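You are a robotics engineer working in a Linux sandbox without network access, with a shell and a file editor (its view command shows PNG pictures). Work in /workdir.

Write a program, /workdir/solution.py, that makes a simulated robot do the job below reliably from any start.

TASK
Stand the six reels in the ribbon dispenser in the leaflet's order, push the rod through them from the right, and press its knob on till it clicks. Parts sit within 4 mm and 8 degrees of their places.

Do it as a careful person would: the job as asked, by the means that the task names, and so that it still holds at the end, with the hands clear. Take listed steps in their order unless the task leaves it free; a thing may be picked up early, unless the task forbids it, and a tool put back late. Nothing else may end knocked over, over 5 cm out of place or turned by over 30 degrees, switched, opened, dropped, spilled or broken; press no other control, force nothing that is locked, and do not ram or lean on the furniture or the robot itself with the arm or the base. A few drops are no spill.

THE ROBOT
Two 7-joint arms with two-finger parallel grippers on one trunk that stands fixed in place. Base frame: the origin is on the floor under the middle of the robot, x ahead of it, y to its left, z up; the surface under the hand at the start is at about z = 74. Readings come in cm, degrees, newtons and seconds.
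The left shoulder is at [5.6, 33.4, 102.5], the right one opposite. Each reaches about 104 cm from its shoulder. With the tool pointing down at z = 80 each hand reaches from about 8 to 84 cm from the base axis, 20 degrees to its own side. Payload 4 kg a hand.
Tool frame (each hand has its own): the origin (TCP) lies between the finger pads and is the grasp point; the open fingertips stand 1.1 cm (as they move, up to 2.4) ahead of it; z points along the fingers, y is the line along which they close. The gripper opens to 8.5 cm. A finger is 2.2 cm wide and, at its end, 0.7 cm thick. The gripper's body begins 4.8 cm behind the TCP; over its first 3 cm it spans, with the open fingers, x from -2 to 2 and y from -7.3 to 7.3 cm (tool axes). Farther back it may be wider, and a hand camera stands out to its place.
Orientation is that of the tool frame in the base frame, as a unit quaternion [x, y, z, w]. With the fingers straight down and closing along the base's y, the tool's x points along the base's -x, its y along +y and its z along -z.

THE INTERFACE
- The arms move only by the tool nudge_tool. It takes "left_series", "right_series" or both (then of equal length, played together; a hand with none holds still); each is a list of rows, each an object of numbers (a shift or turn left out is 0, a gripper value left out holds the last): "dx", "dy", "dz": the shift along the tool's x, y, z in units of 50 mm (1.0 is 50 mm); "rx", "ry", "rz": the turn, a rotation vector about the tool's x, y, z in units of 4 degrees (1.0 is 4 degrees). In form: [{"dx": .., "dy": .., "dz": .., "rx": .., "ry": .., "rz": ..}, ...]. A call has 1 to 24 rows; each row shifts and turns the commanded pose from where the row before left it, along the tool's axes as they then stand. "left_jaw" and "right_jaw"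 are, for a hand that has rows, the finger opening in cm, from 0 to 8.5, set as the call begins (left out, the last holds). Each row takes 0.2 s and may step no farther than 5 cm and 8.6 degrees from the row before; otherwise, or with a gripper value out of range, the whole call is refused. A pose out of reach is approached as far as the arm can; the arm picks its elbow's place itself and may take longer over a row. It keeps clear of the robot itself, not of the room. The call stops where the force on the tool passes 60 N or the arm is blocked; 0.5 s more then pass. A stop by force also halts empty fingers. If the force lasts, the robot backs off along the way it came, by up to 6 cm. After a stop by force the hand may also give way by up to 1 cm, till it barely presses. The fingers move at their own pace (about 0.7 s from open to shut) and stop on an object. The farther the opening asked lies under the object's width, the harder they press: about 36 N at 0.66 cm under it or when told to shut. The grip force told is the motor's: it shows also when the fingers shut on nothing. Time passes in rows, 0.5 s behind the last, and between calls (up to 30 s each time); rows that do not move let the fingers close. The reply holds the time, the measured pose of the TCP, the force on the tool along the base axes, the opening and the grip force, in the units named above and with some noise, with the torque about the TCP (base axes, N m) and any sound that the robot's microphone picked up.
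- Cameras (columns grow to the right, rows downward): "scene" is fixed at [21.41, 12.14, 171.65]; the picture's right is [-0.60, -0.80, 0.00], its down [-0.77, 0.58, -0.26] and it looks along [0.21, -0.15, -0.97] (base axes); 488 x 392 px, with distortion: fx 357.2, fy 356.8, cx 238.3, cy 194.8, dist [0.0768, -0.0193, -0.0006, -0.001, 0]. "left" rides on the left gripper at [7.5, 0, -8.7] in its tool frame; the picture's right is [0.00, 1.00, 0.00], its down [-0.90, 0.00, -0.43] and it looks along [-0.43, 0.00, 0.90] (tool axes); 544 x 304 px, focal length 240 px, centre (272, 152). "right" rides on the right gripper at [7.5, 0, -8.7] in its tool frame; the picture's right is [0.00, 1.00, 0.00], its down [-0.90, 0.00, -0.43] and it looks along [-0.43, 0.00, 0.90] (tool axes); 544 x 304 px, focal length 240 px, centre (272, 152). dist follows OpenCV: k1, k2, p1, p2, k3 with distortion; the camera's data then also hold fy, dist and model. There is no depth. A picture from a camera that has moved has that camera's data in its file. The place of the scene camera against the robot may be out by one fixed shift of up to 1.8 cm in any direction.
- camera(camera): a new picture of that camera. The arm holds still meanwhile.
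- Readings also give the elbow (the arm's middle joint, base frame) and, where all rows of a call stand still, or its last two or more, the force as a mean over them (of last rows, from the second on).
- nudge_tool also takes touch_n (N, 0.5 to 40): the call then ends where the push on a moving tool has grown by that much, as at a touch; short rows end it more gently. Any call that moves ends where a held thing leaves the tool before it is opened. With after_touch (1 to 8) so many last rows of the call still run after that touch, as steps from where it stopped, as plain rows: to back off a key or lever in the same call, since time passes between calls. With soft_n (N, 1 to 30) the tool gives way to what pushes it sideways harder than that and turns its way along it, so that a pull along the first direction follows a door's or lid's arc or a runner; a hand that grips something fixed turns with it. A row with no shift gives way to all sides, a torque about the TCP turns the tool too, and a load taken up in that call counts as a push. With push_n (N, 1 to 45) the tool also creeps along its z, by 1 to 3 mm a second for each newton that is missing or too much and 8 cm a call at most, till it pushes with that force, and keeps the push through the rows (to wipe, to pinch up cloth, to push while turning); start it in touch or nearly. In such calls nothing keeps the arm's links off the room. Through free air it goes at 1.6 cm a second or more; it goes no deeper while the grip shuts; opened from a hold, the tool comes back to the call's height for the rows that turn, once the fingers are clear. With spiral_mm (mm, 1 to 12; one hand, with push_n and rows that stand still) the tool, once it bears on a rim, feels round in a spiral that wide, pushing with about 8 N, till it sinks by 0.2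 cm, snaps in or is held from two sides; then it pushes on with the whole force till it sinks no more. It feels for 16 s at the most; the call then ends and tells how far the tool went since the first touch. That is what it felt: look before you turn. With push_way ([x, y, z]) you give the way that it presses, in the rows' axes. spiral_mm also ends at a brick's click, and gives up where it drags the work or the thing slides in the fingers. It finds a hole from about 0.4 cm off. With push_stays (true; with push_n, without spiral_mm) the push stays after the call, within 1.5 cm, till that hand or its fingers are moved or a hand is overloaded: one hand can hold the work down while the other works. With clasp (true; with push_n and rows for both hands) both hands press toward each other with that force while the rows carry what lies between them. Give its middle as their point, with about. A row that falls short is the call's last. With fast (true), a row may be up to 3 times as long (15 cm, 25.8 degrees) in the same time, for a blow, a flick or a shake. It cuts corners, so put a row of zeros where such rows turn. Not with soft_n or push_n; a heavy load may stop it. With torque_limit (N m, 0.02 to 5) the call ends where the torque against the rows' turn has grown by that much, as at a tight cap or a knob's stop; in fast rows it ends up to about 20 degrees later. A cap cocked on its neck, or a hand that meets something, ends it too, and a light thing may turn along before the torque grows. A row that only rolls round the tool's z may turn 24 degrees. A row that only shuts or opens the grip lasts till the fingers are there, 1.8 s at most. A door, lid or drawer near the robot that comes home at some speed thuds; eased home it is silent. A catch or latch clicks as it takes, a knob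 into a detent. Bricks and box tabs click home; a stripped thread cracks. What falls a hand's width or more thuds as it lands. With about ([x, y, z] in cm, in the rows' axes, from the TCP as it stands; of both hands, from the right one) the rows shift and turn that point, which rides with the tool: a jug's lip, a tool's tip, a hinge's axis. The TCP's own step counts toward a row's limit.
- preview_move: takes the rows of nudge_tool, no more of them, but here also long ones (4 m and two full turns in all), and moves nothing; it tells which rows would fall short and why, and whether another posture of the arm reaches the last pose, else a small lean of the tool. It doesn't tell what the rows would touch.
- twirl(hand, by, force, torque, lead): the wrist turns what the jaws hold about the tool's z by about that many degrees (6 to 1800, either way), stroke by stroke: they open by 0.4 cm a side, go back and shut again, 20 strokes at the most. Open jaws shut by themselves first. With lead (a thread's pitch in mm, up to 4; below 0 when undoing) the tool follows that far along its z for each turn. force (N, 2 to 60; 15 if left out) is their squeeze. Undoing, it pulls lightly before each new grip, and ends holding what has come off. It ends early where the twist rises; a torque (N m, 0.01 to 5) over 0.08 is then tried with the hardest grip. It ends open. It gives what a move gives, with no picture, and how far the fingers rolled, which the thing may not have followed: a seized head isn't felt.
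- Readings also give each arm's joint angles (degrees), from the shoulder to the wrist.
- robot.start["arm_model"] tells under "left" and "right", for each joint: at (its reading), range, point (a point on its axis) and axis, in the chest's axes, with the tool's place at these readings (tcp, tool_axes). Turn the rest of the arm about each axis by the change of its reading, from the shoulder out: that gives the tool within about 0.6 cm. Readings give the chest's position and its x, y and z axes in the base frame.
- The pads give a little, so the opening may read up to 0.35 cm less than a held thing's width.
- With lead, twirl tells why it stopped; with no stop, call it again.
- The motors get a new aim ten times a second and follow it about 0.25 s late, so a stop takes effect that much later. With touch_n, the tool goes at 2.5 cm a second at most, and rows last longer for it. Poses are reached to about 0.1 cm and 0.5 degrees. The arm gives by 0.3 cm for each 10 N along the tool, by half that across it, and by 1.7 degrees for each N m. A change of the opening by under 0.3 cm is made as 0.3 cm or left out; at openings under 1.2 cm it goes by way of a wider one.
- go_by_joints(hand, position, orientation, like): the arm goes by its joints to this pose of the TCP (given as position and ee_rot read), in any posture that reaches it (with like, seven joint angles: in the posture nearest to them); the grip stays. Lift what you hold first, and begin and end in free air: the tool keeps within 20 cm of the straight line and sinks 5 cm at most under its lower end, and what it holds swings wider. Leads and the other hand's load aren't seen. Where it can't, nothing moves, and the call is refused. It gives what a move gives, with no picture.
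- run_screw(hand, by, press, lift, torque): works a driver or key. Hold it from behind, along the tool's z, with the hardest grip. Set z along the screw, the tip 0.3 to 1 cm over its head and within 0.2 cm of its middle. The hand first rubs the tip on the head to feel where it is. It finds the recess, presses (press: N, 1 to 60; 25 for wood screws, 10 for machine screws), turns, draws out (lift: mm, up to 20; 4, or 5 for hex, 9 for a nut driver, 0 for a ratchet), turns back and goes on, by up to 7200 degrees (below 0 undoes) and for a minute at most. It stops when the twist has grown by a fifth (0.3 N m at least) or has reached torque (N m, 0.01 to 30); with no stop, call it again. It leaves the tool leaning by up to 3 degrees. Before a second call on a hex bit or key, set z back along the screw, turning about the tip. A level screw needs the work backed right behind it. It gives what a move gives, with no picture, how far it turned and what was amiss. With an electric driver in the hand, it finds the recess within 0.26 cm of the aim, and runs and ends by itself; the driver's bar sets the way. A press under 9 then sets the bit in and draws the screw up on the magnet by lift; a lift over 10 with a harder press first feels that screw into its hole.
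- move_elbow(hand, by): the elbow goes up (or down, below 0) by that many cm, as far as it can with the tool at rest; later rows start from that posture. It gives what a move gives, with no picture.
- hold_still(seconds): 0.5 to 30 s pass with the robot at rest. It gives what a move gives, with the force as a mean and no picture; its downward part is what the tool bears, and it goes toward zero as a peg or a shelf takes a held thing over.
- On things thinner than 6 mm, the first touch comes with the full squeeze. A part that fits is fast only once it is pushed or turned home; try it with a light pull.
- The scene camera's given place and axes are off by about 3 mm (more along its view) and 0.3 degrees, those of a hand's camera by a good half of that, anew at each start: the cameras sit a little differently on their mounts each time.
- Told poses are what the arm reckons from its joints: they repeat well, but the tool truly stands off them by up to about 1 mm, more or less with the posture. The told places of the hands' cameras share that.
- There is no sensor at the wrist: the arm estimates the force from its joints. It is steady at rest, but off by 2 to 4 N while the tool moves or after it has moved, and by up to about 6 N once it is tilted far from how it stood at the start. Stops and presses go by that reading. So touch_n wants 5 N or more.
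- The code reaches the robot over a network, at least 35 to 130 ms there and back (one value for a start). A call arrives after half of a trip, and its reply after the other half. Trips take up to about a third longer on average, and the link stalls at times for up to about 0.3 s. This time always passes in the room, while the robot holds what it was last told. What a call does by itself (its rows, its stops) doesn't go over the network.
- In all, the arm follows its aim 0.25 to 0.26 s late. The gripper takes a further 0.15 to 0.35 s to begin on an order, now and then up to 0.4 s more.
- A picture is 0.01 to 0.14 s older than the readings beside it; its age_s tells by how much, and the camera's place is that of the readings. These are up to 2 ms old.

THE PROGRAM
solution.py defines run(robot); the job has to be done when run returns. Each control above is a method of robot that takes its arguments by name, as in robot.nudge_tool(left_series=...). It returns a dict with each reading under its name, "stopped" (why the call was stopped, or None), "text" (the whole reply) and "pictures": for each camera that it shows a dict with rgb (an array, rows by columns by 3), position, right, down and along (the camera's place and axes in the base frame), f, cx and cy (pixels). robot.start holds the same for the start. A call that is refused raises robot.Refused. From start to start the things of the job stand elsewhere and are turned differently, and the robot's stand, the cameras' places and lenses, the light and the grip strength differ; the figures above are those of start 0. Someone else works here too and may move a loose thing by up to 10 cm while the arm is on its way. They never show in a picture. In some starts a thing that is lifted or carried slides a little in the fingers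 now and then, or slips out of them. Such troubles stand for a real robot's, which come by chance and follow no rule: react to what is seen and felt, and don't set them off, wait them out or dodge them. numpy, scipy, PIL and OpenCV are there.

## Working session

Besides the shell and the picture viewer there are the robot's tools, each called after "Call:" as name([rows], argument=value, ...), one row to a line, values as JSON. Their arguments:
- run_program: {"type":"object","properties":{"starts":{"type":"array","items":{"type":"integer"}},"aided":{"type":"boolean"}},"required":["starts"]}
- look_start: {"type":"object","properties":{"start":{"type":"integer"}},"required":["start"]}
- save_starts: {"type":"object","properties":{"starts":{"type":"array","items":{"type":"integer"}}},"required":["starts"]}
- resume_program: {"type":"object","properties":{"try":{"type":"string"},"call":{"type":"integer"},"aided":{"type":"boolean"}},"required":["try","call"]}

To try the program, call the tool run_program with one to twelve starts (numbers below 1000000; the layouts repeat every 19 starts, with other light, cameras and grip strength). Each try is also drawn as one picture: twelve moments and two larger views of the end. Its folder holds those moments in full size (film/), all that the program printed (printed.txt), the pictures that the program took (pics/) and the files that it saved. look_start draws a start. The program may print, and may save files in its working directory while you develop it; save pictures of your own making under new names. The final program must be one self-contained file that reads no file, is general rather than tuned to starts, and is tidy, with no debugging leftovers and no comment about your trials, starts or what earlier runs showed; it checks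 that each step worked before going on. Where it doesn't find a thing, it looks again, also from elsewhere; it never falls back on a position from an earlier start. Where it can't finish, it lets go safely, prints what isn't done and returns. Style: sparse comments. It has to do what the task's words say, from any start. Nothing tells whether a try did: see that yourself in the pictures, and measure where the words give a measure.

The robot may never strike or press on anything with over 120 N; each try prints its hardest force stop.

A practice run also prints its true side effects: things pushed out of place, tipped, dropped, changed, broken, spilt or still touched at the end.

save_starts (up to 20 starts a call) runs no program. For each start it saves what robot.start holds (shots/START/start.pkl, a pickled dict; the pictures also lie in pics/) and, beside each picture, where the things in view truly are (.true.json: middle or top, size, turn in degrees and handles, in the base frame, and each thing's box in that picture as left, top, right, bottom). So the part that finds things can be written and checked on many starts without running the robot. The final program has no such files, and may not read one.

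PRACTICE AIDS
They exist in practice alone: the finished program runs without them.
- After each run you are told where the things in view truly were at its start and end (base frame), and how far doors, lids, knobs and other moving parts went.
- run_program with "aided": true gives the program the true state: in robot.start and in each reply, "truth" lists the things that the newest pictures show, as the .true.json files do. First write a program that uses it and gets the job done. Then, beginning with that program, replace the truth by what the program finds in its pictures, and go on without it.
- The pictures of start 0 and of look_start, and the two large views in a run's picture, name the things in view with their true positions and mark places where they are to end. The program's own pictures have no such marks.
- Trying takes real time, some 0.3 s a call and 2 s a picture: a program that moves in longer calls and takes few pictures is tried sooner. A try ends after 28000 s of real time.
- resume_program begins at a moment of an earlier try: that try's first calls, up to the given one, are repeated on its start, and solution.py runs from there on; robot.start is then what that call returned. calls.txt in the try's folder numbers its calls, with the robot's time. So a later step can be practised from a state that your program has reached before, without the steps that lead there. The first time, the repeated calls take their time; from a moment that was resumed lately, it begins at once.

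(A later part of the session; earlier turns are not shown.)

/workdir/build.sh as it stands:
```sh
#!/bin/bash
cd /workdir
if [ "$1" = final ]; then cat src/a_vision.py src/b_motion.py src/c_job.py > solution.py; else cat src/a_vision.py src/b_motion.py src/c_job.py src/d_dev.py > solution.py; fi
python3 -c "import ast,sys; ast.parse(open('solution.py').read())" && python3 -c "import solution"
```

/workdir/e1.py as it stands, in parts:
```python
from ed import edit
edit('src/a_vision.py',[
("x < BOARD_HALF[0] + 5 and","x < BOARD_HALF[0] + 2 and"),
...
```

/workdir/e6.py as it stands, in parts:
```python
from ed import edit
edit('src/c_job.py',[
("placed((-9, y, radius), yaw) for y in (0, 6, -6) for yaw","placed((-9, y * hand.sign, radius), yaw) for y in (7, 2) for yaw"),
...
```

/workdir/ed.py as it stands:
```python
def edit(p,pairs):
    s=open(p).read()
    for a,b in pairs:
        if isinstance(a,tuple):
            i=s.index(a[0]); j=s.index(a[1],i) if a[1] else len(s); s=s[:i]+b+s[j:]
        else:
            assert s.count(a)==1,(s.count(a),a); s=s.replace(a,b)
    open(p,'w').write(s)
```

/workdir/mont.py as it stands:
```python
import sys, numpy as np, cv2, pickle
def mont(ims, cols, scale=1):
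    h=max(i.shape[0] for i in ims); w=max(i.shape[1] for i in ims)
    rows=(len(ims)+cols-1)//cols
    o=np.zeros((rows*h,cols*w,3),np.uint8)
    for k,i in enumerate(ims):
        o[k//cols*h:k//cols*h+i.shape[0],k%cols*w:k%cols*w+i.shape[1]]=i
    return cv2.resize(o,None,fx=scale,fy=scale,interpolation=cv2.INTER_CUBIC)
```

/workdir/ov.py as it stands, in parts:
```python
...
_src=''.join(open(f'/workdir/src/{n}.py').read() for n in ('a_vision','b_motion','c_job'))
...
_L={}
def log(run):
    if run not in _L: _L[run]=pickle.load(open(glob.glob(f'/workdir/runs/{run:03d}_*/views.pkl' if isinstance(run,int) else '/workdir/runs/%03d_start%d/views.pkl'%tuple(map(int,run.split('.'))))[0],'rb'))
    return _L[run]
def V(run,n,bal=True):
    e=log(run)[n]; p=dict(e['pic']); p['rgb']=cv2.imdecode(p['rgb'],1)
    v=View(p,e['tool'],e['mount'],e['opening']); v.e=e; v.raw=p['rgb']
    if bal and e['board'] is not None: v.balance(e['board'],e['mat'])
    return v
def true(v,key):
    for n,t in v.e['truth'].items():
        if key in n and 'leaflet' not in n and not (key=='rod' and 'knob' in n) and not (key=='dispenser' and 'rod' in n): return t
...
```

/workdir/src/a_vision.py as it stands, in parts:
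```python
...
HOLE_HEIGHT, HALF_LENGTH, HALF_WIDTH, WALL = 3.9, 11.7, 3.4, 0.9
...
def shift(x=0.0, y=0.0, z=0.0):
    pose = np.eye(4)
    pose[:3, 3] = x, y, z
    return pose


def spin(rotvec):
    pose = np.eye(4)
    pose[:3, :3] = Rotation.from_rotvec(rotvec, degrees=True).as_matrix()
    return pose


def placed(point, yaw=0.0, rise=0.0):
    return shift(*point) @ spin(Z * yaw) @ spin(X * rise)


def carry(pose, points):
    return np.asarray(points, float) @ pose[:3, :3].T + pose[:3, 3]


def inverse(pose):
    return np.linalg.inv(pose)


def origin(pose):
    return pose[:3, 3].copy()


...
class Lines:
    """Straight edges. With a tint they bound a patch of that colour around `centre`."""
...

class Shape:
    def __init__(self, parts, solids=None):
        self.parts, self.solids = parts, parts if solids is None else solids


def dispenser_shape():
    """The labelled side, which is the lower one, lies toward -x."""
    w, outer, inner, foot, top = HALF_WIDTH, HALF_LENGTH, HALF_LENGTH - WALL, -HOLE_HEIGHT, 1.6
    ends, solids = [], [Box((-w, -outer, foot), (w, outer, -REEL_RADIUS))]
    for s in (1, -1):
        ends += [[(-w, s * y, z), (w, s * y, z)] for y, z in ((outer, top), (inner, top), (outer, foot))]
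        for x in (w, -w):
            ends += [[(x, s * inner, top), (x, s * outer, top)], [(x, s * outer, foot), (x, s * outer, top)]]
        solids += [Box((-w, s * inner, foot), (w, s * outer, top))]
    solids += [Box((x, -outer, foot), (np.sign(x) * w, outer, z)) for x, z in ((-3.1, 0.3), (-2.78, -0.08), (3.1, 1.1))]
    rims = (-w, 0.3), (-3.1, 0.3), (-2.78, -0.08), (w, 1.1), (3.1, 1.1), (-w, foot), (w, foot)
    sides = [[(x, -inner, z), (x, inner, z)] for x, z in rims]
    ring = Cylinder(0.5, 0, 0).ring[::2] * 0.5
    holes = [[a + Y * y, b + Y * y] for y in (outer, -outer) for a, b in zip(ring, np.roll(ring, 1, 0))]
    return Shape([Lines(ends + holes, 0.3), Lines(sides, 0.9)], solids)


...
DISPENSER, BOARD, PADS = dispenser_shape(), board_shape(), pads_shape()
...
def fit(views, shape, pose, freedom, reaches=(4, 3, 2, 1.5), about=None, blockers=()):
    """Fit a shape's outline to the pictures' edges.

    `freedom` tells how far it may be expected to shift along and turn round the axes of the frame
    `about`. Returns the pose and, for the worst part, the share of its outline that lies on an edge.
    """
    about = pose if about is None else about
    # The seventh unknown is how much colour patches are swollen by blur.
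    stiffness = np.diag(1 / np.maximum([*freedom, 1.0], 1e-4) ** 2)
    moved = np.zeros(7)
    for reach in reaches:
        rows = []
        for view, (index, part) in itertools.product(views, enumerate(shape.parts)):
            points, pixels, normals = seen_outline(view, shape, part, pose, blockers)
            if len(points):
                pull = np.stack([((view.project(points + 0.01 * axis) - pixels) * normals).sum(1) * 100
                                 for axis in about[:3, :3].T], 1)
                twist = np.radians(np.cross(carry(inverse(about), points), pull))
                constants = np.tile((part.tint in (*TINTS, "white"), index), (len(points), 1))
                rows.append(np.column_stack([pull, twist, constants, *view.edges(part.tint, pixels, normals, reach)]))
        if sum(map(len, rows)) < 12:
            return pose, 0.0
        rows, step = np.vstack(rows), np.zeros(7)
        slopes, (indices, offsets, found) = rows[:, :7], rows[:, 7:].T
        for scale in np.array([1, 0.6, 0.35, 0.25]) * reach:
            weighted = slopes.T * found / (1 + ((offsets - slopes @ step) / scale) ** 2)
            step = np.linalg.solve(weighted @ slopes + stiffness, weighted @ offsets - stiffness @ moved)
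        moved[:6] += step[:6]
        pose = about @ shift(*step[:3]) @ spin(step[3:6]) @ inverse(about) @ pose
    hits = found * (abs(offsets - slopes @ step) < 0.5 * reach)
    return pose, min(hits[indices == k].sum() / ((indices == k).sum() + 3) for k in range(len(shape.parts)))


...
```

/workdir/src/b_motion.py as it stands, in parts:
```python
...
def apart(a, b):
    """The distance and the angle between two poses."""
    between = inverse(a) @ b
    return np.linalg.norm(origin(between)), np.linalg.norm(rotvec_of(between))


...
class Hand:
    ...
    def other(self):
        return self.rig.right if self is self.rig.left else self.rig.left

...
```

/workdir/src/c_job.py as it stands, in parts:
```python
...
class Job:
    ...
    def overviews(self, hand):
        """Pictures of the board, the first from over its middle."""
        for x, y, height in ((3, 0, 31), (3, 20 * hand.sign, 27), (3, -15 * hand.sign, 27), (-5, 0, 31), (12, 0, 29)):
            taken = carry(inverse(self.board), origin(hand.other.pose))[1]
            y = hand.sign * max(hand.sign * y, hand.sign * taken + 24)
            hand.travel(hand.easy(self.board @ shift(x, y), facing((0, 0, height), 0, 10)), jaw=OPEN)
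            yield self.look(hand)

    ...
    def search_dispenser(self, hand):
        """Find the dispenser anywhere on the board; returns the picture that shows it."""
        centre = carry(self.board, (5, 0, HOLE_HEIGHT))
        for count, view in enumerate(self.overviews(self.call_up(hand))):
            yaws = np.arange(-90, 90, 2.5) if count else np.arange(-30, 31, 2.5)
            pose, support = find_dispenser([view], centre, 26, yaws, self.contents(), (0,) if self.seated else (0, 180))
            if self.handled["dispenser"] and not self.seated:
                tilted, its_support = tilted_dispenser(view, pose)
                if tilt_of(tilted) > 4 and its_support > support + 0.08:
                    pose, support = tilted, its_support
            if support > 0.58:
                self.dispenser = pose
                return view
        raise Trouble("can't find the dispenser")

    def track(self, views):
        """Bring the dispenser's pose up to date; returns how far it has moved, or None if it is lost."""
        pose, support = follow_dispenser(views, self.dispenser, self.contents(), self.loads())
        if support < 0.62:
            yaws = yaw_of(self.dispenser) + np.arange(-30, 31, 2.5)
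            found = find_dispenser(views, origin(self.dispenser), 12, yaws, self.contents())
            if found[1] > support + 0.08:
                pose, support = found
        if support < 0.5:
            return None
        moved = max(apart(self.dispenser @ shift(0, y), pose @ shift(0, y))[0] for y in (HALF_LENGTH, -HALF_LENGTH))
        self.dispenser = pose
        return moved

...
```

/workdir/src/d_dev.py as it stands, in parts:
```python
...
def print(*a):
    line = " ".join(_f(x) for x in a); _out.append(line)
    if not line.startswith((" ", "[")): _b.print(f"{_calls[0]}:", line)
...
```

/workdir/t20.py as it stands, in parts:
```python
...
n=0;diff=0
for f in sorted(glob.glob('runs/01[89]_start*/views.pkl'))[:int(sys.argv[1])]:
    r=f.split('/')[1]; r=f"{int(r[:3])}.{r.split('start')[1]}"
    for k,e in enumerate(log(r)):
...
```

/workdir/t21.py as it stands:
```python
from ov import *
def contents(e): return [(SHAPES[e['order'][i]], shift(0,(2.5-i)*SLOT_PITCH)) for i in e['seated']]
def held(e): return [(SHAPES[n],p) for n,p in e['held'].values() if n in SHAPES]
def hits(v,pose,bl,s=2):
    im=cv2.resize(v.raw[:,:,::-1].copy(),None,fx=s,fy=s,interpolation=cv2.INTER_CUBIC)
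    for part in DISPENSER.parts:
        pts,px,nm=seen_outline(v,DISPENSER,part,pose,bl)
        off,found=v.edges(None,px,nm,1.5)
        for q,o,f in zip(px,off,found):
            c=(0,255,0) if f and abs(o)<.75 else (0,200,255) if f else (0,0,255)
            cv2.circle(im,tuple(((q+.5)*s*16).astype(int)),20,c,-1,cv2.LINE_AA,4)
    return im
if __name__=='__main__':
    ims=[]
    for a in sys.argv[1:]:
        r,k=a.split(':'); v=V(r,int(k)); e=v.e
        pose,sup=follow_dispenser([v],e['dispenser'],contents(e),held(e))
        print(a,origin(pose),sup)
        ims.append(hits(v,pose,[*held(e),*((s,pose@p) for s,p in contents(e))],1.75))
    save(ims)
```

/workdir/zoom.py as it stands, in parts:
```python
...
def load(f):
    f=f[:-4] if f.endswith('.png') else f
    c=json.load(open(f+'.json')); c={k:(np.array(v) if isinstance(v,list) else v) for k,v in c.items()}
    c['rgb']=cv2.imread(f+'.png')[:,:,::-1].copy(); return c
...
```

View /workdir/pics/m1.png

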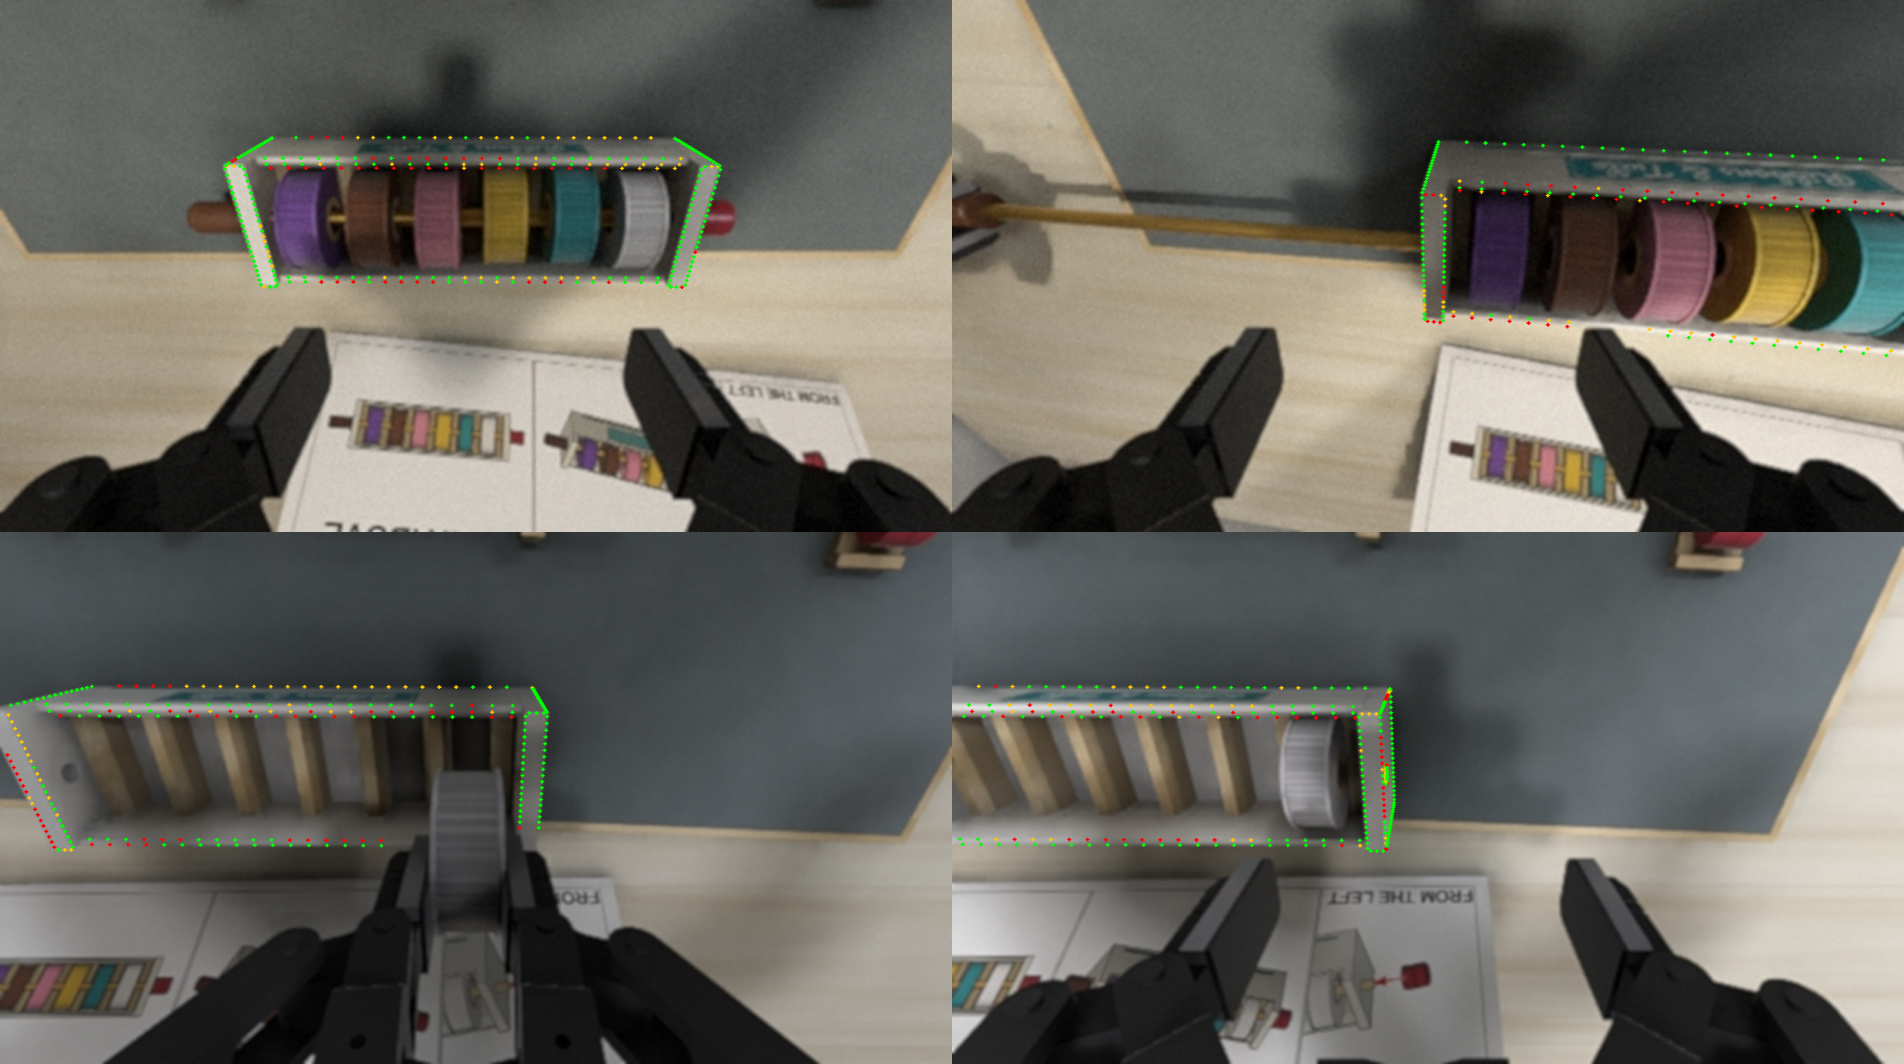

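```bash
cd /workdir && cat > t22.py <<'EOF'
import ov, glob, pickle, sys
from ov import *
from t21 import contents, held
src=ov._src.replace("return pose, min(hits[indices == k].sum() / ((indices == k).sum() + 3) for k in range(len(shape.parts)))","return pose, [(hits[indices == k].sum(), (found*(abs(offsets - slopes @ step) < 1.2))[indices == k].sum(), (indices == k).sum()) for k in range(len(shape.parts))]").replace("return pose, 0.0\n","return pose, None\n")
g={}; exec(compile(src,'x','exec'),g); fit2=g['fit']
out=[]
files=sorted(glob.glob('runs/01[89]_start*/views.pkl')+glob.glob('runs/030_start*/views.pkl'))[int(sys.argv[1])::2]
import re
for f in files:
    r=f.split('/')[1]; txt=open(f.replace('views.pkl','log.txt')).read(); r=f"{int(r[:3])}.{r.split('start')[1]}"
    ks=sorted({int(k) for k in re.findall(r'(?:follow|find)_dispenser \(v(\d+)\)',txt)})
    for k in ks:
        v=V(r,k); e=v.e; t=true(v,'dispenser')
        if t is None or t['tilt']>1: continue
        T=placed((*t['centre'][:2],e['board'][2,3]+HOLE_HEIGHT),t['yaw']+90)
        def F(s): return fit2([v],DISPENSER,s,[0.3,0.3,0.1,0,0,1.5],(3,2,1.5,1.5),blockers=[*held(e),*((sh,s@p) for sh,p in contents(e))])
        p0,s0=F(T)
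        if s0 is None: continue
        fs=[]
        for x,y in ((.9,0),(-.9,0),(.5,0),(-.5,0),(0,.9),(0,-.9),(0,3.4),(0,-3.4),(4,5),(-6,0)):
            p,s=F(T@shift(x,y))
            if s is not None and apart(p,p0)[0]>0.3: fs.append((origin(inverse(p0)@p),s))
        out.append((r,k,origin(inverse(T)@p0),s0,fs))
    ov._L.clear()
pickle.dump(out,open(f'pics/sup{sys.argv[1]}.pkl','wb')); print(len(out))
EOF
export OMP_NUM_THREADS=1 OPENBLAS_NUM_THREADS=1; time (python3 t22.py 0 & python3 t22.py 1; wait)
cat > t23.py <<'EOF'
import pickle,numpy as np
np.set_printoptions(suppress=True,precision=2,linewidth=200)
D=pickle.load(open('pics/sup0.pkl','rb'))+pickle.load(open('pics/sup1.pkl','rb'))
def sh(s,c=0): return [a[c]/(a[2]+3) for a in s]
M={'min':lambda s:min(sh(s)),'mean':lambda s:np.mean(sh(s)),'geo':lambda s:np.prod(sh(s))**.5,'min1.2':lambda s:min(sh(s,1)),'geo1.2':lambda s:np.prod(sh(s,1))**.5,'geo ends^2':lambda s:(sh(s)[0]**2*sh(s)[1])**(1/3),'geo2 1.2':lambda s:(sh(s,1)[0]**2*sh(s,1)[1])**(1/3)}
for n,m in M.items():
    t=np.array([m(d[3]) for d in D]); f=np.array([max([m(s) for _,s in d[4]]+[0]) for d in D]); far=np.array([max([m(s) for o,s in d[4] if np.linalg.norm(o)>1.5]+[0]) for d in D])
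    print(f'{n:12s} true',np.percentile(t,[0,.5,2,10,50]),'false',np.percentile(f,[50,90,98,100]),'far',np.percentile(far,[90,98,100]),'margin',np.percentile(t-f,[0,.5,2,10]))
print(np.percentile(abs(np.array([d[2] for d in D])),[50,90,99,100],axis=0))
EOF
python3 t23.py
```

```text
285
325
min          true [0.37 0.47 0.55 0.64 0.73] false [0.55 0.66 0.72 0.78] far [0.38 0.45 0.55] margin [-0.2  -0.05 -0.01  0.05]
mean         true [0.61 0.67 0.7  0.77 0.84] false [0.63 0.73 0.8  0.84] far [0.57 0.62 0.66] margin [-0.02  0.07  0.09  0.14]
geo          true [0.59 0.64 0.69 0.76 0.83] false [0.62 0.73 0.79 0.83] far [0.53 0.58 0.63] margin [-0.05  0.07  0.09  0.13]
min1.2       true [0.59 0.66 0.69 0.76 0.86] false [0.66 0.75 0.8  0.9 ] far [0.48 0.56 0.66] margin [-0.18 -0.01  0.02  0.11]
geo1.2       true [0.72 0.76 0.81 0.85 0.91] false [0.71 0.8  0.86 0.91] far [0.62 0.68 0.76] margin [-0.08  0.03  0.05  0.12]
geo ends^2   true [0.62 0.69 0.73 0.8  0.87] false [0.62 0.71 0.78 0.82] far [0.47 0.53 0.6 ] margin [0.01 0.08 0.11 0.17]
geo2 1.2     true [0.75 0.78 0.81 0.88 0.93] false [0.7  0.78 0.86 0.91] far [0.56 0.63 0.73] margin [-0.04  0.04  0.07  0.14]
[[0.04 0.04 0.03]
 [0.1  0.1  0.09]
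 [0.16 0.17 0.15]
 [0.2  0.21 0.23]]
real	0m32.:00s
user	1m1.148s
sys	0m0.524s
```

```bash
cd /workdir && cat > e7.py <<'EOF'
from ed import edit
edit('src/a_vision.py',[
('''class Shape:
    def __init__(self, parts, solids=None):
        self.parts, self.solids = parts, parts if solids is None else solids''','''class Shape:
    """`rate` makes one figure of how much of each part's outline is found."""

    def __init__(self, parts, solids=None, rate=min):
        self.parts, self.solids, self.rate = parts, parts if solids is None else solids, rate'''),
("return Shape([Lines(ends + holes, 0.3), Lines(sides, 0.9)], solids)","return Shape([Lines(ends + holes, 0.3), Lines(sides, 0.9)], solids, lambda shares: np.cbrt(shares[0] ** 2 * shares[1]))"),
("return pose, min(hits[indices == k].sum() / ((indices == k).sum() + 3) for k in range(len(shape.parts)))","return pose, shape.rate([hits[indices == k].sum() / ((indices == k).sum() + 3) for k in range(len(shape.parts))])"),
("Returns the pose and, for the worst part, the share of its outline that lies on an edge.","Returns the pose and the share of the outline that lies on an edge."),
])
edit('src/c_job.py',[
("if support > 0.58:","if support > 0.68:"),
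("if support < 0.62:","if support < 0.82:"),
("if found[1] > support + 0.08:","if found[1] > support + 0.03:"),
('''        if support < 0.5:
            return None''','''        if support < 0.62:
            return None'''),
])
EOF
python3 e7.py && cat > t24.py <<'EOF'
import ov, glob, pickle, sys, re
from ov import *
from t21 import contents, held
rng=np.random.default_rng(int(sys.argv[1]))
files=sorted(glob.glob('runs/01[89]_start*/views.pkl')+glob.glob('runs/030_start*/views.pkl'))[int(sys.argv[1])::2]
C=collections.Counter()
for f in files:
    r=f.split('/')[1]; txt=open(f.replace('views.pkl','log.txt')).read(); r=f"{int(r[:3])}.{r.split('start')[1]}"
    ks=sorted({int(k) for k in re.findall(r'follow_dispenser \(v(\d+)\)',txt)})
    for k in ks:
        v=V(r,k); e=v.e; t=true(v,'dispenser')
        if t is None or t['tilt']>1: continue
        T=placed((*t['centre'][:2],e['board'][2,3]+HOLE_HEIGHT),t['yaw']+90)
        d=rng.choice([0,1,2,4,8]); a=rng.uniform(0,6.28)
        j=Job.__new__(Job); j.dispenser=T@shift(d*np.cos(a),d*np.sin(a))@spin(Z*rng.uniform(-2,2)*d); j.contents=lambda:contents(e); j.loads=lambda:held(e)
        m=j.track([v]); err=apart(j.dispenser,T)
        res='lost' if m is None else 'ok' if err[0]<0.35 and err[1]<1.5 else 'WRONG'
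        C[d,res]+=1
        if res!='ok': print(r,k,d,res,origin(inverse(T)@j.dispenser),round(err[1],1),m)
    ov._L.clear()
print(sorted(C.items()))
EOF
export OMP_NUM_THREADS=1 OPENBLAS_NUM_THREADS=1; time (python3 t24.py 0 & python3 t24.py 1; wait)
```

```text
18.15 12 4 WRONG [-0.43  0.03  0.  ] 0.1 4.431747238628197
18.17 38 2 lost [1.57 1.23 0.  ] 1.1 None
18.23 33 4 lost [ 3.7  -1.51  0.  ] 7.6 None
30.40 10 2 lost [-1.42  1.4   0.  ] 1.0 None
30.42 42 2 lost [ 1.23 -1.58  0.  ] 2.2 None
[((np.int64(0), 'ok'), 50), ((np.int64(1), 'ok'), 53), ((np.int64(2), 'lost'), 3), ((np.int64(2), 'ok'), 56), ((np.int64(4), 'WRONG'), 1), ((np.int64(4), 'lost'), 1), ((np.int64(4), 'ok'), 53), ((np.int64(8), 'ok'), 51)]
18.18 8 2 lost [-1.87  0.71  0.  ] 3.4 None
18.20 34 4 WRONG [ 0.2  -0.46  0.  ] 0.6 4.3455934355598425
18.5 46 8 lost [-6.21  5.04  0.  ] 8.1 None
30.47 9 8 lost [-2.12  7.72  0.  ] 3.2 None
[((np.int64(0), 'ok'), 59), ((np.int64(1), 'ok'), 47), ((np.int64(2), 'lost'), 1), ((np.int64(2), 'ok'), 59), ((np.int64(4), 'WRONG'), 1), ((np.int64(4), 'ok'), 63), ((np.int64(8), 'lost'), 2), ((np.int64(8), 'ok'), 69)]
real	3m52.563s
user	7m29.589s
sys	0m0.385s
```

```bash
cd /workdir && cat > e8.py <<'EOF'
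from ed import edit
edit('src/c_job.py',[
('''        for x, y, height in ((3, 0, 31), (3, 20 * hand.sign, 27), (3, -15 * hand.sign, 27), (-5, 0, 31), (12, 0, 29)):
            taken = carry(inverse(self.board), origin(hand.other.pose))[1]
            y = hand.sign * max(hand.sign * y, hand.sign * taken + 24)
''','''        for x, y, height in ((3, 0, 31), (3, 20, 27), (3, -15, 27), (-8, -10, 29), (-8, 20, 29), (12, 0, 29)):
            taken = carry(inverse(self.board), origin(hand.other.pose))[1]
            y = hand.sign * max(y, hand.sign * taken + 24)
'''),
])
EOF
python3 e8.py && ./build.sh
```

```text
(no output)
```

Call:
run_program(starts=[50,51,52,53,54,55,56,57,58,59,60,61], aided=true)

```text
start 50: the program ran to its end; ended at 316 s after 190 calls; force stops 0; side effects: none; picture: runs/031_start50/film.png
truly, at the start (base frame, cm): ribbon dispenser middle [57.1, -9.7, 77.3], turned -91.0 degrees; white tulle reel middle [38.1, -32.5, 77.3], turned -1.0 degrees; teal tulle reel middle [39.3, 12.3, 77.3], turned -1.0 degrees; yellow satin reel middle [38.0, -37.7, 77.3], turned -1.0 degrees; pink lace reel middle [39.0, 1.9, 77.3], turned -1.0 degrees; brown velvet reel middle [38.3, -27.3, 77.3], turned -1.0 degrees; purple satin reel middle [39.1, 7.1, 77.3], turned -1.0 degrees; dispenser rod middle [46.3, -17.3, 76.6], turned 179.0 degrees; rod knob middle [46.8, 7.1, 76.2], turned 158.0 degrees; reel project board middle [48.0, -12.9, 75.3], turned -91.0 degrees; dispenser leaflet middle [81.0, -7.4, 87.3], turned -107.0 degrees
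truly, at the end (base frame, cm): ribbon dispenser middle [57.1, -9.7, 77.3], turned -92.0 degrees; white tulle reel middle [57.2, -1.2, 78.5], turned 178.0 degrees; teal tulle reel middle [57.4, -4.6, 78.5], turned -2.0 degrees; yellow satin reel middle [57.0, -7.9, 78.4], turned 178.0 degrees; pink lace reel middle [57.2, -11.4, 78.5], turned -2.0 degrees; brown velvet reel middle [56.8, -14.8, 78.4], turned 178.0 degrees; purple satin reel middle [56.7, -18.1, 78.5], turned 178.0 degrees; dispenser rod middle [57.0, -10.8, 78.4], turned 178.0 degrees; rod knob middle [57.4, 3.2, 78.4], turned 178.0 degrees
189: Done.
GOOD knob-rod 14.01 cpu 9 views 43 END snapped

start 51: the program ran to its end; ended at 412 s after 233 calls; force stops 0; side effects: none; picture: runs/031_start51/film.png
truly, at the start (base frame, cm): ribbon dispenser middle [47.1, -2.2, 77.3], turned -79.0 degrees; white tulle reel middle [27.1, -27.3, 77.3], turned -3.0 degrees; teal tulle reel middle [29.5, 17.4, 77.3], turned -3.0 degrees; yellow satin reel middle [26.9, -32.5, 77.3], turned -3.0 degrees; pink lace reel middle [28.9, 7.0, 77.3], turned -3.0 degrees; brown velvet reel middle [27.4, -22.1, 77.3], turned -3.0 degrees; purple satin reel middle [29.2, 12.2, 77.3], turned -3.0 degrees; dispenser rod middle [35.7, -12.4, 76.6], turned 177.0 degrees; rod knob middle [36.9, 12.1, 76.2], turned 157.0 degrees; dispenser leaflet middle [66.3, 2.8, 87.3], turned -92.0 degrees; reel project board middle [37.5, -8.0, 75.3], turned -93.0 degrees
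truly, at the end (base frame, cm): ribbon dispenser middle [47.1, -1.7, 77.3], turned -93.0 degrees; white tulle reel middle [47.4, 6.7, 78.4], turned 177.0 degrees; teal tulle reel middle [47.4, 3.3, 78.4], turned -2.0 degrees; yellow satin reel middle [47.2, -0.1, 78.5], turned 178.0 degrees; pink lace reel middle [47.0, -3.5, 78.5], turned -3.0 degrees; brown velvet reel middle [46.7, -6.9, 78.4], turned 177.0 degrees; purple satin reel middle [46.5, -10.2, 78.5], turned -3.0 degrees; dispenser rod middle [47.0, -2.9, 78.4], turned 177.0 degrees; rod knob middle [47.7, 11.1, 78.4], turned 177.0 degrees
232: Done.
GOOD knob-rod 14.02 cpu 10 views 53 END snapped

start 52: the program ran to its end; ended at 305 s after 183 calls; force stops 0; side effects: none; picture: runs/031_start52/film.png
truly, at the start (base frame, cm): ribbon dispenser middle [56.0, -11.1, 77.3], turned -90.0 degrees; white tulle reel middle [37.8, -34.5, 77.3], turned 0.0 degrees; teal tulle reel middle [37.6, 10.3, 77.3], turned 0.0 degrees; yellow satin reel middle [37.8, -39.7, 77.3], turned 0.0 degrees; pink lace reel middle [37.6, -0.1, 77.3], turned 0.0 degrees; brown velvet reel middle [37.7, -29.3, 77.3], turned 0.0 degrees; purple satin reel middle [37.6, 5.1, 77.3], turned 0.0 degrees; dispenser rod middle [45.5, -19.1, 76.6], turned -180.0 degrees; rod knob middle [45.3, 5.4, 76.2], turned 160.0 degrees; reel project board middle [47.1, -14.7, 75.3], turned -90.0 degrees; dispenser leaflet middle [79.1, -8.7, 87.3], turned -95.0 degrees
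truly, at the end (base frame, cm): ribbon dispenser middle [56.0, -11.2, 77.3], turned -90.0 degrees; white tulle reel middle [56.1, -2.7, 78.4], turned 0.0 degrees; teal tulle reel middle [56.1, -6.2, 78.4], turned 0.0 degrees; yellow satin reel middle [56.1, -9.6, 78.4], turned 0.0 degrees; pink lace reel middle [56.1, -12.9, 78.5], turned 0.0 degrees; brown velvet reel middle [55.9, -16.4, 78.4], turned -180.0 degrees; purple satin reel middle [56.2, -19.7, 78.4], turned 0.0 degrees; dispenser rod middle [55.9, -12.4, 78.4], turned -179.0 degrees; rod knob middle [55.8, 1.6, 78.4], turned -180.0 degrees
182: Done.
GOOD knob-rod 14.0 cpu 9 views 43 END snapped

start 53: the program ran to its end; ended at 364 s after 211 calls; force stops 0; side effects: none; picture: runs/031_start53/film.png
truly, at the start (base frame, cm): ribbon dispenser middle [48.5, -13.7, 77.3], turned -104.0 degrees; white tulle reel middle [27.4, -36.3, 77.3], turned -3.0 degrees; teal tulle reel middle [29.5, 8.5, 77.3], turned -3.0 degrees; yellow satin reel middle [27.2, -41.5, 77.3], turned -3.0 degrees; pink lace reel middle [29.0, -1.9, 77.3], turned -3.0 degrees; brown velvet reel middle [27.7, -31.1, 77.3], turned -3.0 degrees; purple satin reel middle [29.2, 3.3, 77.3], turned -3.0 degrees; dispenser rod middle [35.9, -21.3, 76.6], turned 177.0 degrees; rod knob middle [36.9, 3.2, 76.2], turned 157.0 degrees; reel project board middle [37.7, -16.9, 75.3], turned -93.0 degrees; dispenser leaflet middle [70.3, -9.6, 87.3], turned -81.0 degrees
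truly, at the end (base frame, cm): ribbon dispenser middle [48.0, -14.2, 77.3], turned -93.0 degrees; white tulle reel middle [48.5, -5.8, 78.5], turned 178.0 degrees; teal tulle reel middle [48.2, -9.1, 78.5], turned 177.0 degrees; yellow satin reel middle [48.0, -12.6, 78.5], turned 177.0 degrees; pink lace reel middle [47.8, -15.9, 78.5], turned 177.0 degrees; brown velvet reel middle [47.7, -19.3, 78.5], turned 177.0 degrees; purple satin reel middle [47.7, -22.7, 78.4], turned -3.0 degrees; dispenser rod middle [47.9, -15.4, 78.4], turned 177.0 degrees; rod knob middle [48.6, -1.4, 78.4], turned 177.0 degrees
210: Done.
GOOD knob-rod 14.02 cpu 12 views 46 END snapped

start 54: the program ran to its end; ended at 373 s after 214 calls; force stops 0; side effects: none; picture: runs/031_start54/film.png
truly, at the start (base frame, cm): ribbon dispenser middle [61.9, -2.2, 77.3], turned -108.0 degrees; white tulle reel middle [44.5, -33.4, 77.3], turned -1.0 degrees; teal tulle reel middle [45.1, 11.4, 77.3], turned -1.0 degrees; yellow satin reel middle [44.4, -38.6, 77.3], turned -1.0 degrees; pink lace reel middle [45.0, 1.0, 77.3], turned -1.0 degrees; brown velvet reel middle [44.6, -28.2, 77.3], turned -1.0 degrees; purple satin reel middle [45.1, 6.2, 77.3], turned -1.0 degrees; dispenser rod middle [52.5, -18.1, 76.6], turned 179.0 degrees; rod knob middle [52.8, 6.3, 76.2], turned 159.0 degrees; reel project board middle [54.1, -13.8, 75.3], turned -91.0 degrees; dispenser leaflet middle [84.0, -11.4, 87.3], turned -91.0 degrees
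truly, at the end (base frame, cm): ribbon dispenser middle [62.1, -3.2, 77.3], turned -91.0 degrees; white tulle reel middle [62.3, 5.4, 78.5], turned -1.0 degrees; teal tulle reel middle [62.1, 1.9, 78.5], turned 179.0 degrees; yellow satin reel middle [62.0, -1.5, 78.4], turned 179.0 degrees; pink lace reel middle [62.2, -4.9, 78.4], turned -1.0 degrees; brown velvet reel middle [62.1, -8.2, 78.5], turned -1.0 degrees; purple satin reel middle [62.1, -11.7, 78.5], turned -1.0 degrees; dispenser rod middle [62.1, -4.4, 78.4], turned 179.0 degrees; rod knob middle [62.2, 9.7, 78.4], turned 179.0 degrees
213: Done.
GOOD knob-rod 14.1 cpu 9 views 46 END snapped

start 55: the program ran to its end; ended at 420 s after 237 calls; force stops 0; side effects: none; picture: runs/031_start55/film.png
truly, at the start (base frame, cm): ribbon dispenser middle [47.1, -8.7, 77.3], turned 108.0 degrees; white tulle reel middle [26.4, -36.2, 77.3], turned -3.0 degrees; teal tulle reel middle [29.1, 8.5, 77.3], turned -3.0 degrees; yellow satin reel middle [26.1, -41.4, 77.3], turned -3.0 degrees; pink lace reel middle [28.5, -1.8, 77.3], turned -3.0 degrees; brown velvet reel middle [26.7, -31.0, 77.3], turned -3.0 degrees; purple satin reel middle [28.8, 3.3, 77.3], turned -3.0 degrees; dispenser rod middle [35.1, -21.3, 76.6], turned 177.0 degrees; rod knob middle [36.5, 3.1, 76.2], turned 156.0 degrees; reel project board middle [37.0, -17.0, 75.3], turned -93.0 degrees; dispenser leaflet middle [70.9, -8.9, 87.3], turned -79.0 degrees
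truly, at the end (base frame, cm): ribbon dispenser middle [47.4, -8.2, 77.3], turned -93.0 degrees; white tulle reel middle [47.8, 0.3, 78.5], turned 177.0 degrees; teal tulle reel middle [47.8, -3.1, 78.5], turned -3.0 degrees; yellow satin reel middle [47.5, -6.5, 78.5], turned 177.0 degrees; pink lace reel middle [47.4, -9.9, 78.5], turned 177.0 degrees; brown velvet reel middle [47.2, -13.3, 78.5], turned 177.0 degrees; purple satin reel middle [47.1, -16.7, 78.4], turned -3.0 degrees; dispenser rod middle [47.3, -9.3, 78.4], turned 177.0 degrees; rod knob middle [48.1, 4.7, 78.4], turned 177.0 degrees
236: Done.
GOOD knob-rod 14.02 cpu 12 views 53 END snapped

start 56: the program ran to its end; ended at 322 s after 179 calls; force stops 0; side effects: none; picture: runs/031_start56/film.png
truly, at the start (base frame, cm): ribbon dispenser middle [63.6, -10.9, 77.3], turned -90.0 degrees; white tulle reel middle [41.1, -38.1, 77.3], turned -3.0 degrees; teal tulle reel middle [43.1, 6.6, 77.3], turned -3.0 degrees; yellow satin reel middle [40.8, -43.3, 77.3], turned -3.0 degrees; pink lace reel middle [42.6, -3.8, 77.3], turned -3.0 degrees; brown velvet reel middle [41.3, -32.9, 77.3], turned -3.0 degrees; purple satin reel middle [42.8, 1.4, 77.3], turned -3.0 degrees; dispenser rod middle [49.5, -23.1, 76.6], turned 177.0 degrees; rod knob middle [50.5, 1.3, 76.2], turned 157.0 degrees; reel project board middle [51.3, -18.8, 75.3], turned -93.0 degrees; dispenser leaflet middle [85.0, -16.2, 87.3], turned -91.0 degrees
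truly, at the end (base frame, cm): ribbon dispenser middle [63.6, -10.8, 77.3], turned -90.0 degrees; white tulle reel middle [63.7, -2.3, 78.4], turned 0.0 degrees; teal tulle reel middle [63.7, -5.7, 78.5], turned 0.0 degrees; yellow satin reel middle [63.7, -9.1, 78.5], turned 0.0 degrees; pink lace reel middle [63.7, -12.5, 78.5], turned 0.0 degrees; brown velvet reel middle [63.4, -15.9, 78.5], turned 180.0 degrees; purple satin reel middle [63.7, -19.2, 78.5], turned 0.0 degrees; dispenser rod middle [63.5, -12.0, 78.4], turned 180.0 degrees; rod knob middle [63.5, 2.0, 78.4], turned 180.0 degrees
178: Done.
GOOD knob-rod 14.0 cpu 12 views 44 END snapped

start 57: the program ran to its end; ended at 350 s after 217 calls; force stops 0; side effects: none; picture: runs/031_start57/film.png
truly, at the start (base frame, cm): ribbon dispenser middle [55.4, -5.5, 77.3], turned -90.0 degrees; white tulle reel middle [37.1, -28.8, 77.3], turned 0.0 degrees; teal tulle reel middle [37.1, 16.0, 77.3], turned 0.0 degrees; yellow satin reel middle [37.1, -34.0, 77.3], turned 0.0 degrees; pink lace reel middle [37.1, 5.6, 77.3], turned 0.0 degrees; brown velvet reel middle [37.1, -23.6, 77.3], turned 0.0 degrees; purple satin reel middle [37.1, 10.8, 77.3], turned 0.0 degrees; dispenser rod middle [44.9, -13.4, 76.6], turned -180.0 degrees; rod knob middle [44.8, 11.0, 76.2], turned 160.0 degrees; reel project board middle [46.4, -9.0, 75.3], turned -90.0 degrees; dispenser leaflet middle [80.2, -8.1, 87.3], turned -92.0 degrees
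truly, at the end (base frame, cm): ribbon dispenser middle [55.5, -6.0, 77.3], turned -90.0 degrees; white tulle reel middle [55.6, 2.5, 78.4], turned 0.0 degrees; teal tulle reel middle [55.6, -1.0, 78.4], turned 0.0 degrees; yellow satin reel middle [55.6, -4.3, 78.5], turned 0.0 degrees; pink lace reel middle [55.6, -7.7, 78.4], turned 0.0 degrees; brown velvet reel middle [55.5, -11.1, 78.5], turned 0.0 degrees; purple satin reel middle [55.6, -14.5, 78.4], turned 0.0 degrees; dispenser rod middle [55.5, -7.3, 78.4], turned -180.0 degrees; rod knob middle [55.5, 6.8, 78.4], turned 180.0 degrees
216: Done.
GOOD knob-rod 14.1 cpu 15 views 47 END snapped

start 58: the program ran to its end; ended at 440 s after 246 calls; force stops 0; side effects: none; picture: runs/031_start58/film.png
truly, at the start (base frame, cm): ribbon dispenser middle [51.8, -5.6, 77.3], turned 88.0 degrees; white tulle reel middle [32.1, -27.3, 77.3], turned 2.0 degrees; teal tulle reel middle [30.9, 17.5, 77.3], turned 2.0 degrees; yellow satin reel middle [32.2, -32.5, 77.3], turned 2.0 degrees; pink lace reel middle [31.1, 7.1, 77.3], turned 2.0 degrees; brown velvet reel middle [31.9, -22.1, 77.3], turned 2.0 degrees; purple satin reel middle [31.0, 12.3, 77.3], turned 2.0 degrees; dispenser rod middle [39.4, -11.6, 76.6], turned -178.0 degrees; rod knob middle [38.7, 12.8, 76.2], turned 161.0 degrees; reel project board middle [40.9, -7.2, 75.3], turned -88.0 degrees; dispenser leaflet middle [74.3, 3.1, 87.3], turned -96.0 degrees
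truly, at the end (base frame, cm): ribbon dispenser middle [47.3, 1.5, 77.3], turned -88.0 degrees; white tulle reel middle [47.2, 10.0, 78.5], turned 2.0 degrees; teal tulle reel middle [47.1, 6.6, 78.5], turned 2.0 degrees; yellow satin reel middle [47.2, 3.2, 78.5], turned 3.0 degrees; pink lace reel middle [47.4, -0.2, 78.4], turned 2.0 degrees; brown velvet reel middle [47.4, -3.6, 78.5], turned 2.0 degrees; purple satin reel middle [47.6, -7.0, 78.4], turned 2.0 degrees; dispenser rod middle [47.3, 0.3, 78.4], turned -178.0 degrees; rod knob middle [46.9, 14.3, 78.4], turned -178.0 degrees
17: Setback: the fingers met something beside the dispenser.
245: Done.
GOOD knob-rod 14.01 cpu 21 views 55 END snapped

start 59: the program ran to its end; ended at 375 s after 205 calls; force stops 0; side effects: none; picture: runs/031_start59/film.png
truly, at the start (base frame, cm): ribbon dispenser middle [49.3, -11.3, 77.3], turned 90.0 degrees; white tulle reel middle [34.3, -32.0, 77.3], turned -1.0 degrees; teal tulle reel middle [35.2, 12.8, 77.3], turned -1.0 degrees; yellow satin reel middle [34.3, -37.2, 77.3], turned -1.0 degrees; pink lace reel middle [35.0, 2.4, 77.3], turned -1.0 degrees; brown velvet reel middle [34.4, -26.8, 77.3], turned -1.0 degrees; purple satin reel middle [35.1, 7.6, 77.3], turned -1.0 degrees; dispenser rod middle [42.4, -16.7, 76.6], turned 179.0 degrees; rod knob middle [42.8, 7.7, 76.2], turned 159.0 degrees; reel project board middle [44.1, -12.4, 75.3], turned -91.0 degrees; dispenser leaflet middle [72.8, -13.1, 87.3], turned -90.0 degrees
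truly, at the end (base frame, cm): ribbon dispenser middle [50.6, -15.5, 77.3], turned -91.0 degrees; white tulle reel middle [50.8, -6.9, 78.4], turned -1.0 degrees; teal tulle reel middle [50.9, -10.3, 78.4], turned -1.0 degrees; yellow satin reel middle [50.8, -13.7, 78.5], turned -1.0 degrees; pink lace reel middle [50.6, -17.2, 78.5], turned -1.0 degrees; brown velvet reel middle [50.3, -20.6, 78.4], turned 179.0 degrees; purple satin reel middle [50.5, -24.0, 78.5], turned -1.0 degrees; dispenser rod middle [50.6, -16.7, 78.4], turned 179.0 degrees; rod knob middle [50.9, -2.7, 78.4], turned 179.0 degrees
18: Setback: the dispenser has slipped out of the right hand.
204: Not done: the knob.
GOOD knob-rod 14.0 cpu 19 views 46 END snapped

start 60: the program ran to its end; ended at 350 s after 196 calls; force stops 0; side effects: none; picture: runs/031_start60/film.png
truly, at the start (base frame, cm): ribbon dispenser middle [46.7, -5.3, 77.3], turned 75.0 degrees; white tulle reel middle [27.0, -29.3, 77.3], turned -1.0 degrees; teal tulle reel middle [27.7, 15.5, 77.3], turned -1.0 degrees; yellow satin reel middle [27.0, -34.5, 77.3], turned -1.0 degrees; pink lace reel middle [27.5, 5.1, 77.3], turned -1.0 degrees; brown velvet reel middle [27.1, -24.1, 77.3], turned -1.0 degrees; purple satin reel middle [27.6, 10.3, 77.3], turned -1.0 degrees; dispenser rod middle [35.0, -14.0, 76.6], turned 179.0 degrees; rod knob middle [35.3, 10.5, 76.2], turned 159.0 degrees; reel project board middle [36.7, -9.6, 75.3], turned -91.0 degrees; dispenser leaflet middle [67.8, -19.9, 87.3], turned -93.0 degrees
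truly, at the end (base frame, cm): ribbon dispenser middle [46.8, -5.4, 77.3], turned -91.0 degrees; white tulle reel middle [46.9, 3.0, 78.5], turned 179.0 degrees; teal tulle reel middle [46.9, -0.3, 78.5], turned -1.0 degrees; yellow satin reel middle [46.7, -3.7, 78.5], turned 180.0 degrees; pink lace reel middle [46.9, -7.1, 78.4], turned -1.0 degrees; brown velvet reel middle [46.8, -10.5, 78.5], turned -1.0 degrees; purple satin reel middle [46.8, -13.9, 78.5], turned -1.0 degrees; dispenser rod middle [46.7, -6.5, 78.4], turned 179.0 degrees; rod knob middle [46.9, 7.5, 78.4], turned 179.0 degrees
195: Done.
GOOD knob-rod 14.0 cpu 14 views 44 END snapped

start 61: the program ran to its end; ended at 293 s after 171 calls; force stops 0; side effects: none; picture: runs/031_start61/film.png
truly, at the start (base frame, cm): ribbon dispenser middle [48.4, -22.6, 77.3], turned -90.0 degrees; white tulle reel middle [28.2, -35.4, 77.3], turned -2.0 degrees; teal tulle reel middle [30.1, 9.4, 77.3], turned -2.0 degrees; yellow satin reel middle [28.0, -40.6, 77.3], turned -2.0 degrees; pink lace reel middle [29.7, -1.0, 77.3], turned -2.0 degrees; brown velvet reel middle [28.5, -30.2, 77.3], turned -2.0 degrees; purple satin reel middle [29.9, 4.2, 77.3], turned -2.0 degrees; dispenser rod middle [36.7, -20.3, 76.6], turned 178.0 degrees; rod knob middle [37.6, 4.1, 76.2], turned 157.0 degrees; dispenser leaflet middle [67.4, -25.7, 87.3], turned -89.0 degrees; reel project board middle [38.4, -16.0, 75.3], turned -92.0 degrees
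truly, at the end (base frame, cm): ribbon dispenser middle [48.4, -22.7, 77.3], turned -90.0 degrees; white tulle reel middle [48.4, -14.1, 78.5], turned 180.0 degrees; teal tulle reel middle [48.6, -17.5, 78.5], turned 0.0 degrees; yellow satin reel middle [48.4, -21.0, 78.5], turned 180.0 degrees; pink lace reel middle [48.5, -24.3, 78.5], turned 0.0 degrees; brown velvet reel middle [48.4, -27.8, 78.5], turned -179.0 degrees; purple satin reel middle [48.4, -31.1, 78.5], turned -179.0 degrees; dispenser rod middle [48.5, -23.8, 78.4], turned -180.0 degrees; rod knob middle [48.4, -9.8, 78.4], turned 180.0 degrees
170: Done.
GOOD knob-rod 14.0 cpu 9 views 43 END snapped
```

```bash
cd /workdir && grep -h "inspect the" runs/03[01]_start*/log.txt | awk '{print $3,$NF}' | sort | tr '\n' ';' | sed 's/knob //g; s/rod //g'; echo; tail -6 runs/031_start59/log.txt | cut -c1-150; for s in 51 55 57; do echo == $s; grep -E "rod to|fed|knob on|!" runs/031_start$s/log.txt | cut -c1-110; done; grep -B6 -A12 Setback runs/031_start58/log.txt | grep -E "dispenser|!" | cut -c1-170
```

```text
0.21;0.67;0.79;0.80;0.80;0.87;0.88;0.88;0.88;0.89;0.89;0.90;0.90;0.90;0.90;0.90;0.91;0.91;0.92;0.92;0.92;0.93;0.94;0.78;0.81;0.84;0.85;0.87;0.89;0.89;0.89;0.89;0.89;0.89;0.89;0.91;0.91;0.91;0.91;0.91;0.91;0.91;0.91;0.91;0.92;0.92;
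[194] put_back right
[198] inspect
   follow_dispenser (v45) ([ 50.65 -15.5   78.41] yaw -1.3 rise -0.0, 0.84) TRUE [50.6, -15.5, 77.3] -91.0 0
   inspect the rod [-0.04 -0.03 -0.  ] 0.78
   inspect the knob [-0.02 -0.26 -0.  ] 0.21
Not done: the knob.
== 51
   rod to dispenser [  0.06 -14.29   0.23] 0.15 0.26 0.97 change [ 0.05 -0.01  0.12]
   rod to dispenser [ -0.11 -12.39  -0.15] 0.42 -0.36 0.94 change [-0.09  0.11 -0.15]
   rod to dispenser [  0.01 -12.47   0.01] -0.11 0.13 0.93 change [ 0.01 -0.01 -0.  ]
   fed -10.70 -10.76
   fed -4 -3.97
   fed 3 3.01
   fed 10.20 10.16
   fed 11.90 10.91
   rod to dispenser [ -0.07 -12.22   0.05] 0.81 -0.17 0.92 change [-0.03 -0.03 -0.1 ]
   fed -10.70 -10.65
   fed -4 -3.99
   fed 3 2.96
   fed 10.20 10.31
   fed 11.90 11.86
   knob on 0.05 0 0.10 (-1.60, 0.80, 0.60)
      !219 ['heard: snap'] [55.7, 46.0, 44.5, 100.0, -39.3, 51.4, -81.7] [22.3, 36.2, 14.3, 113.5, -42.8, 35.0
== 55
   rod to dispenser [  0.27 -14.27  -0.09] -0.19 -0.31 0.95 change [-0.07 -0.12 -0.19]
   rod to dispenser [  0.04 -12.37   0.07] 0.04 0.18 0.92 change [-0.03  0.15  0.06]
   fed -10.70 -10.67
   fed -4 -3.97
   fed 3 3.00
   fed 10.20 10.15
   fed 11.90 10.90
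   rod to dispenser [ -0.03 -12.29   0.07] 0.05 0.69 0.92 change [ 0.1  -0.14  0.31]
   fed -10.70 -10.68
   fed -4 -3.97
   fed 3 2.98
   fed 10.20 10.22
   fed 11.90 11.93
      !201 ["stopped in row 5 (left hand): the force on the tool changed by as much as was asked; the commande
   knob on -0.08 0 0.89 (-0.50, 3.40, 0.50)
      !208 ["stopped in row 4 (left hand): the force on the tool changed by as much as was asked; the commande
   knob on -0.07 -0.20 1.08 (-2.60, 2.50, 0.10)
   knob on -0.05 0.20 0.27 (-0.40, 1.50, 0.10)
      !222 ['heard: snap'] [56.7, 47.4, 37.6, 92.2, -33.4, 52.6, -94.3] [5.0, 35.2, 1.7, 114.5, -29.7, 31.7, -
== 57
   rod to dispenser [  0.04 -14.16   0.11] -0.62 -0.39 0.96 change [ 0.11 -0.03  0.1 ]
   rod to dispenser [ -0.14 -12.39  -0.16] -0.16 -0.16 0.90 change [-0.09  0.07 -0.11]
   rod to dispenser [ -0.03 -12.51  -0.03] -0.21 0.01 0.92 change [-0.    0.   -0.01]
   fed -10.70 -10.86
   fed -4 -3.94
   fed 3 3.02
   fed 10.20 10.14
   fed 11.90 11.94
      !185 ["stopped in row 5 (left hand): the force on the tool changed by as much as was asked; the commande
   knob on -0.09 0 0.88 (1.30, 2.20, 0.90)
      !191 ["stopped in row 5 (left hand): the force on the tool changed by as much as was asked; the commande
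   knob on -0.01 -0.20 0.93 (1.40, 1.90, 1.50)
   knob on -0.02 0.20 0.31 (1.80, 2.80, 0.60)
      !202 ['heard: snap'] [51.3, 54.5, 44.4, 79.6, -39.1, 62.3, -90.9] [12.6, 43.8, 12.5, 95.3, -34.4, 46.2, 
   follow_dispenser (v6) ([51.76 -5.61 78.43] yaw 178.2 rise -0.0, 0.90) TRUE [51.8, -5.6, 77.3] 88.0 0
[13] take right dispenser
      !16 ["stopped in row 6 (right hand): the force on the tool changed by as much as was asked; the commanded pose now lies on the row's line, as far along as the tool 
Setback: the fingers met something beside the dispenser.
[19] search_dispenser right
   find_dispenser (v7) ([47.11  1.16 78.43] yaw 179.3 rise -0.0, 0.88) TRUE [47.1, 1.1, 77.3] 89.0 0
```

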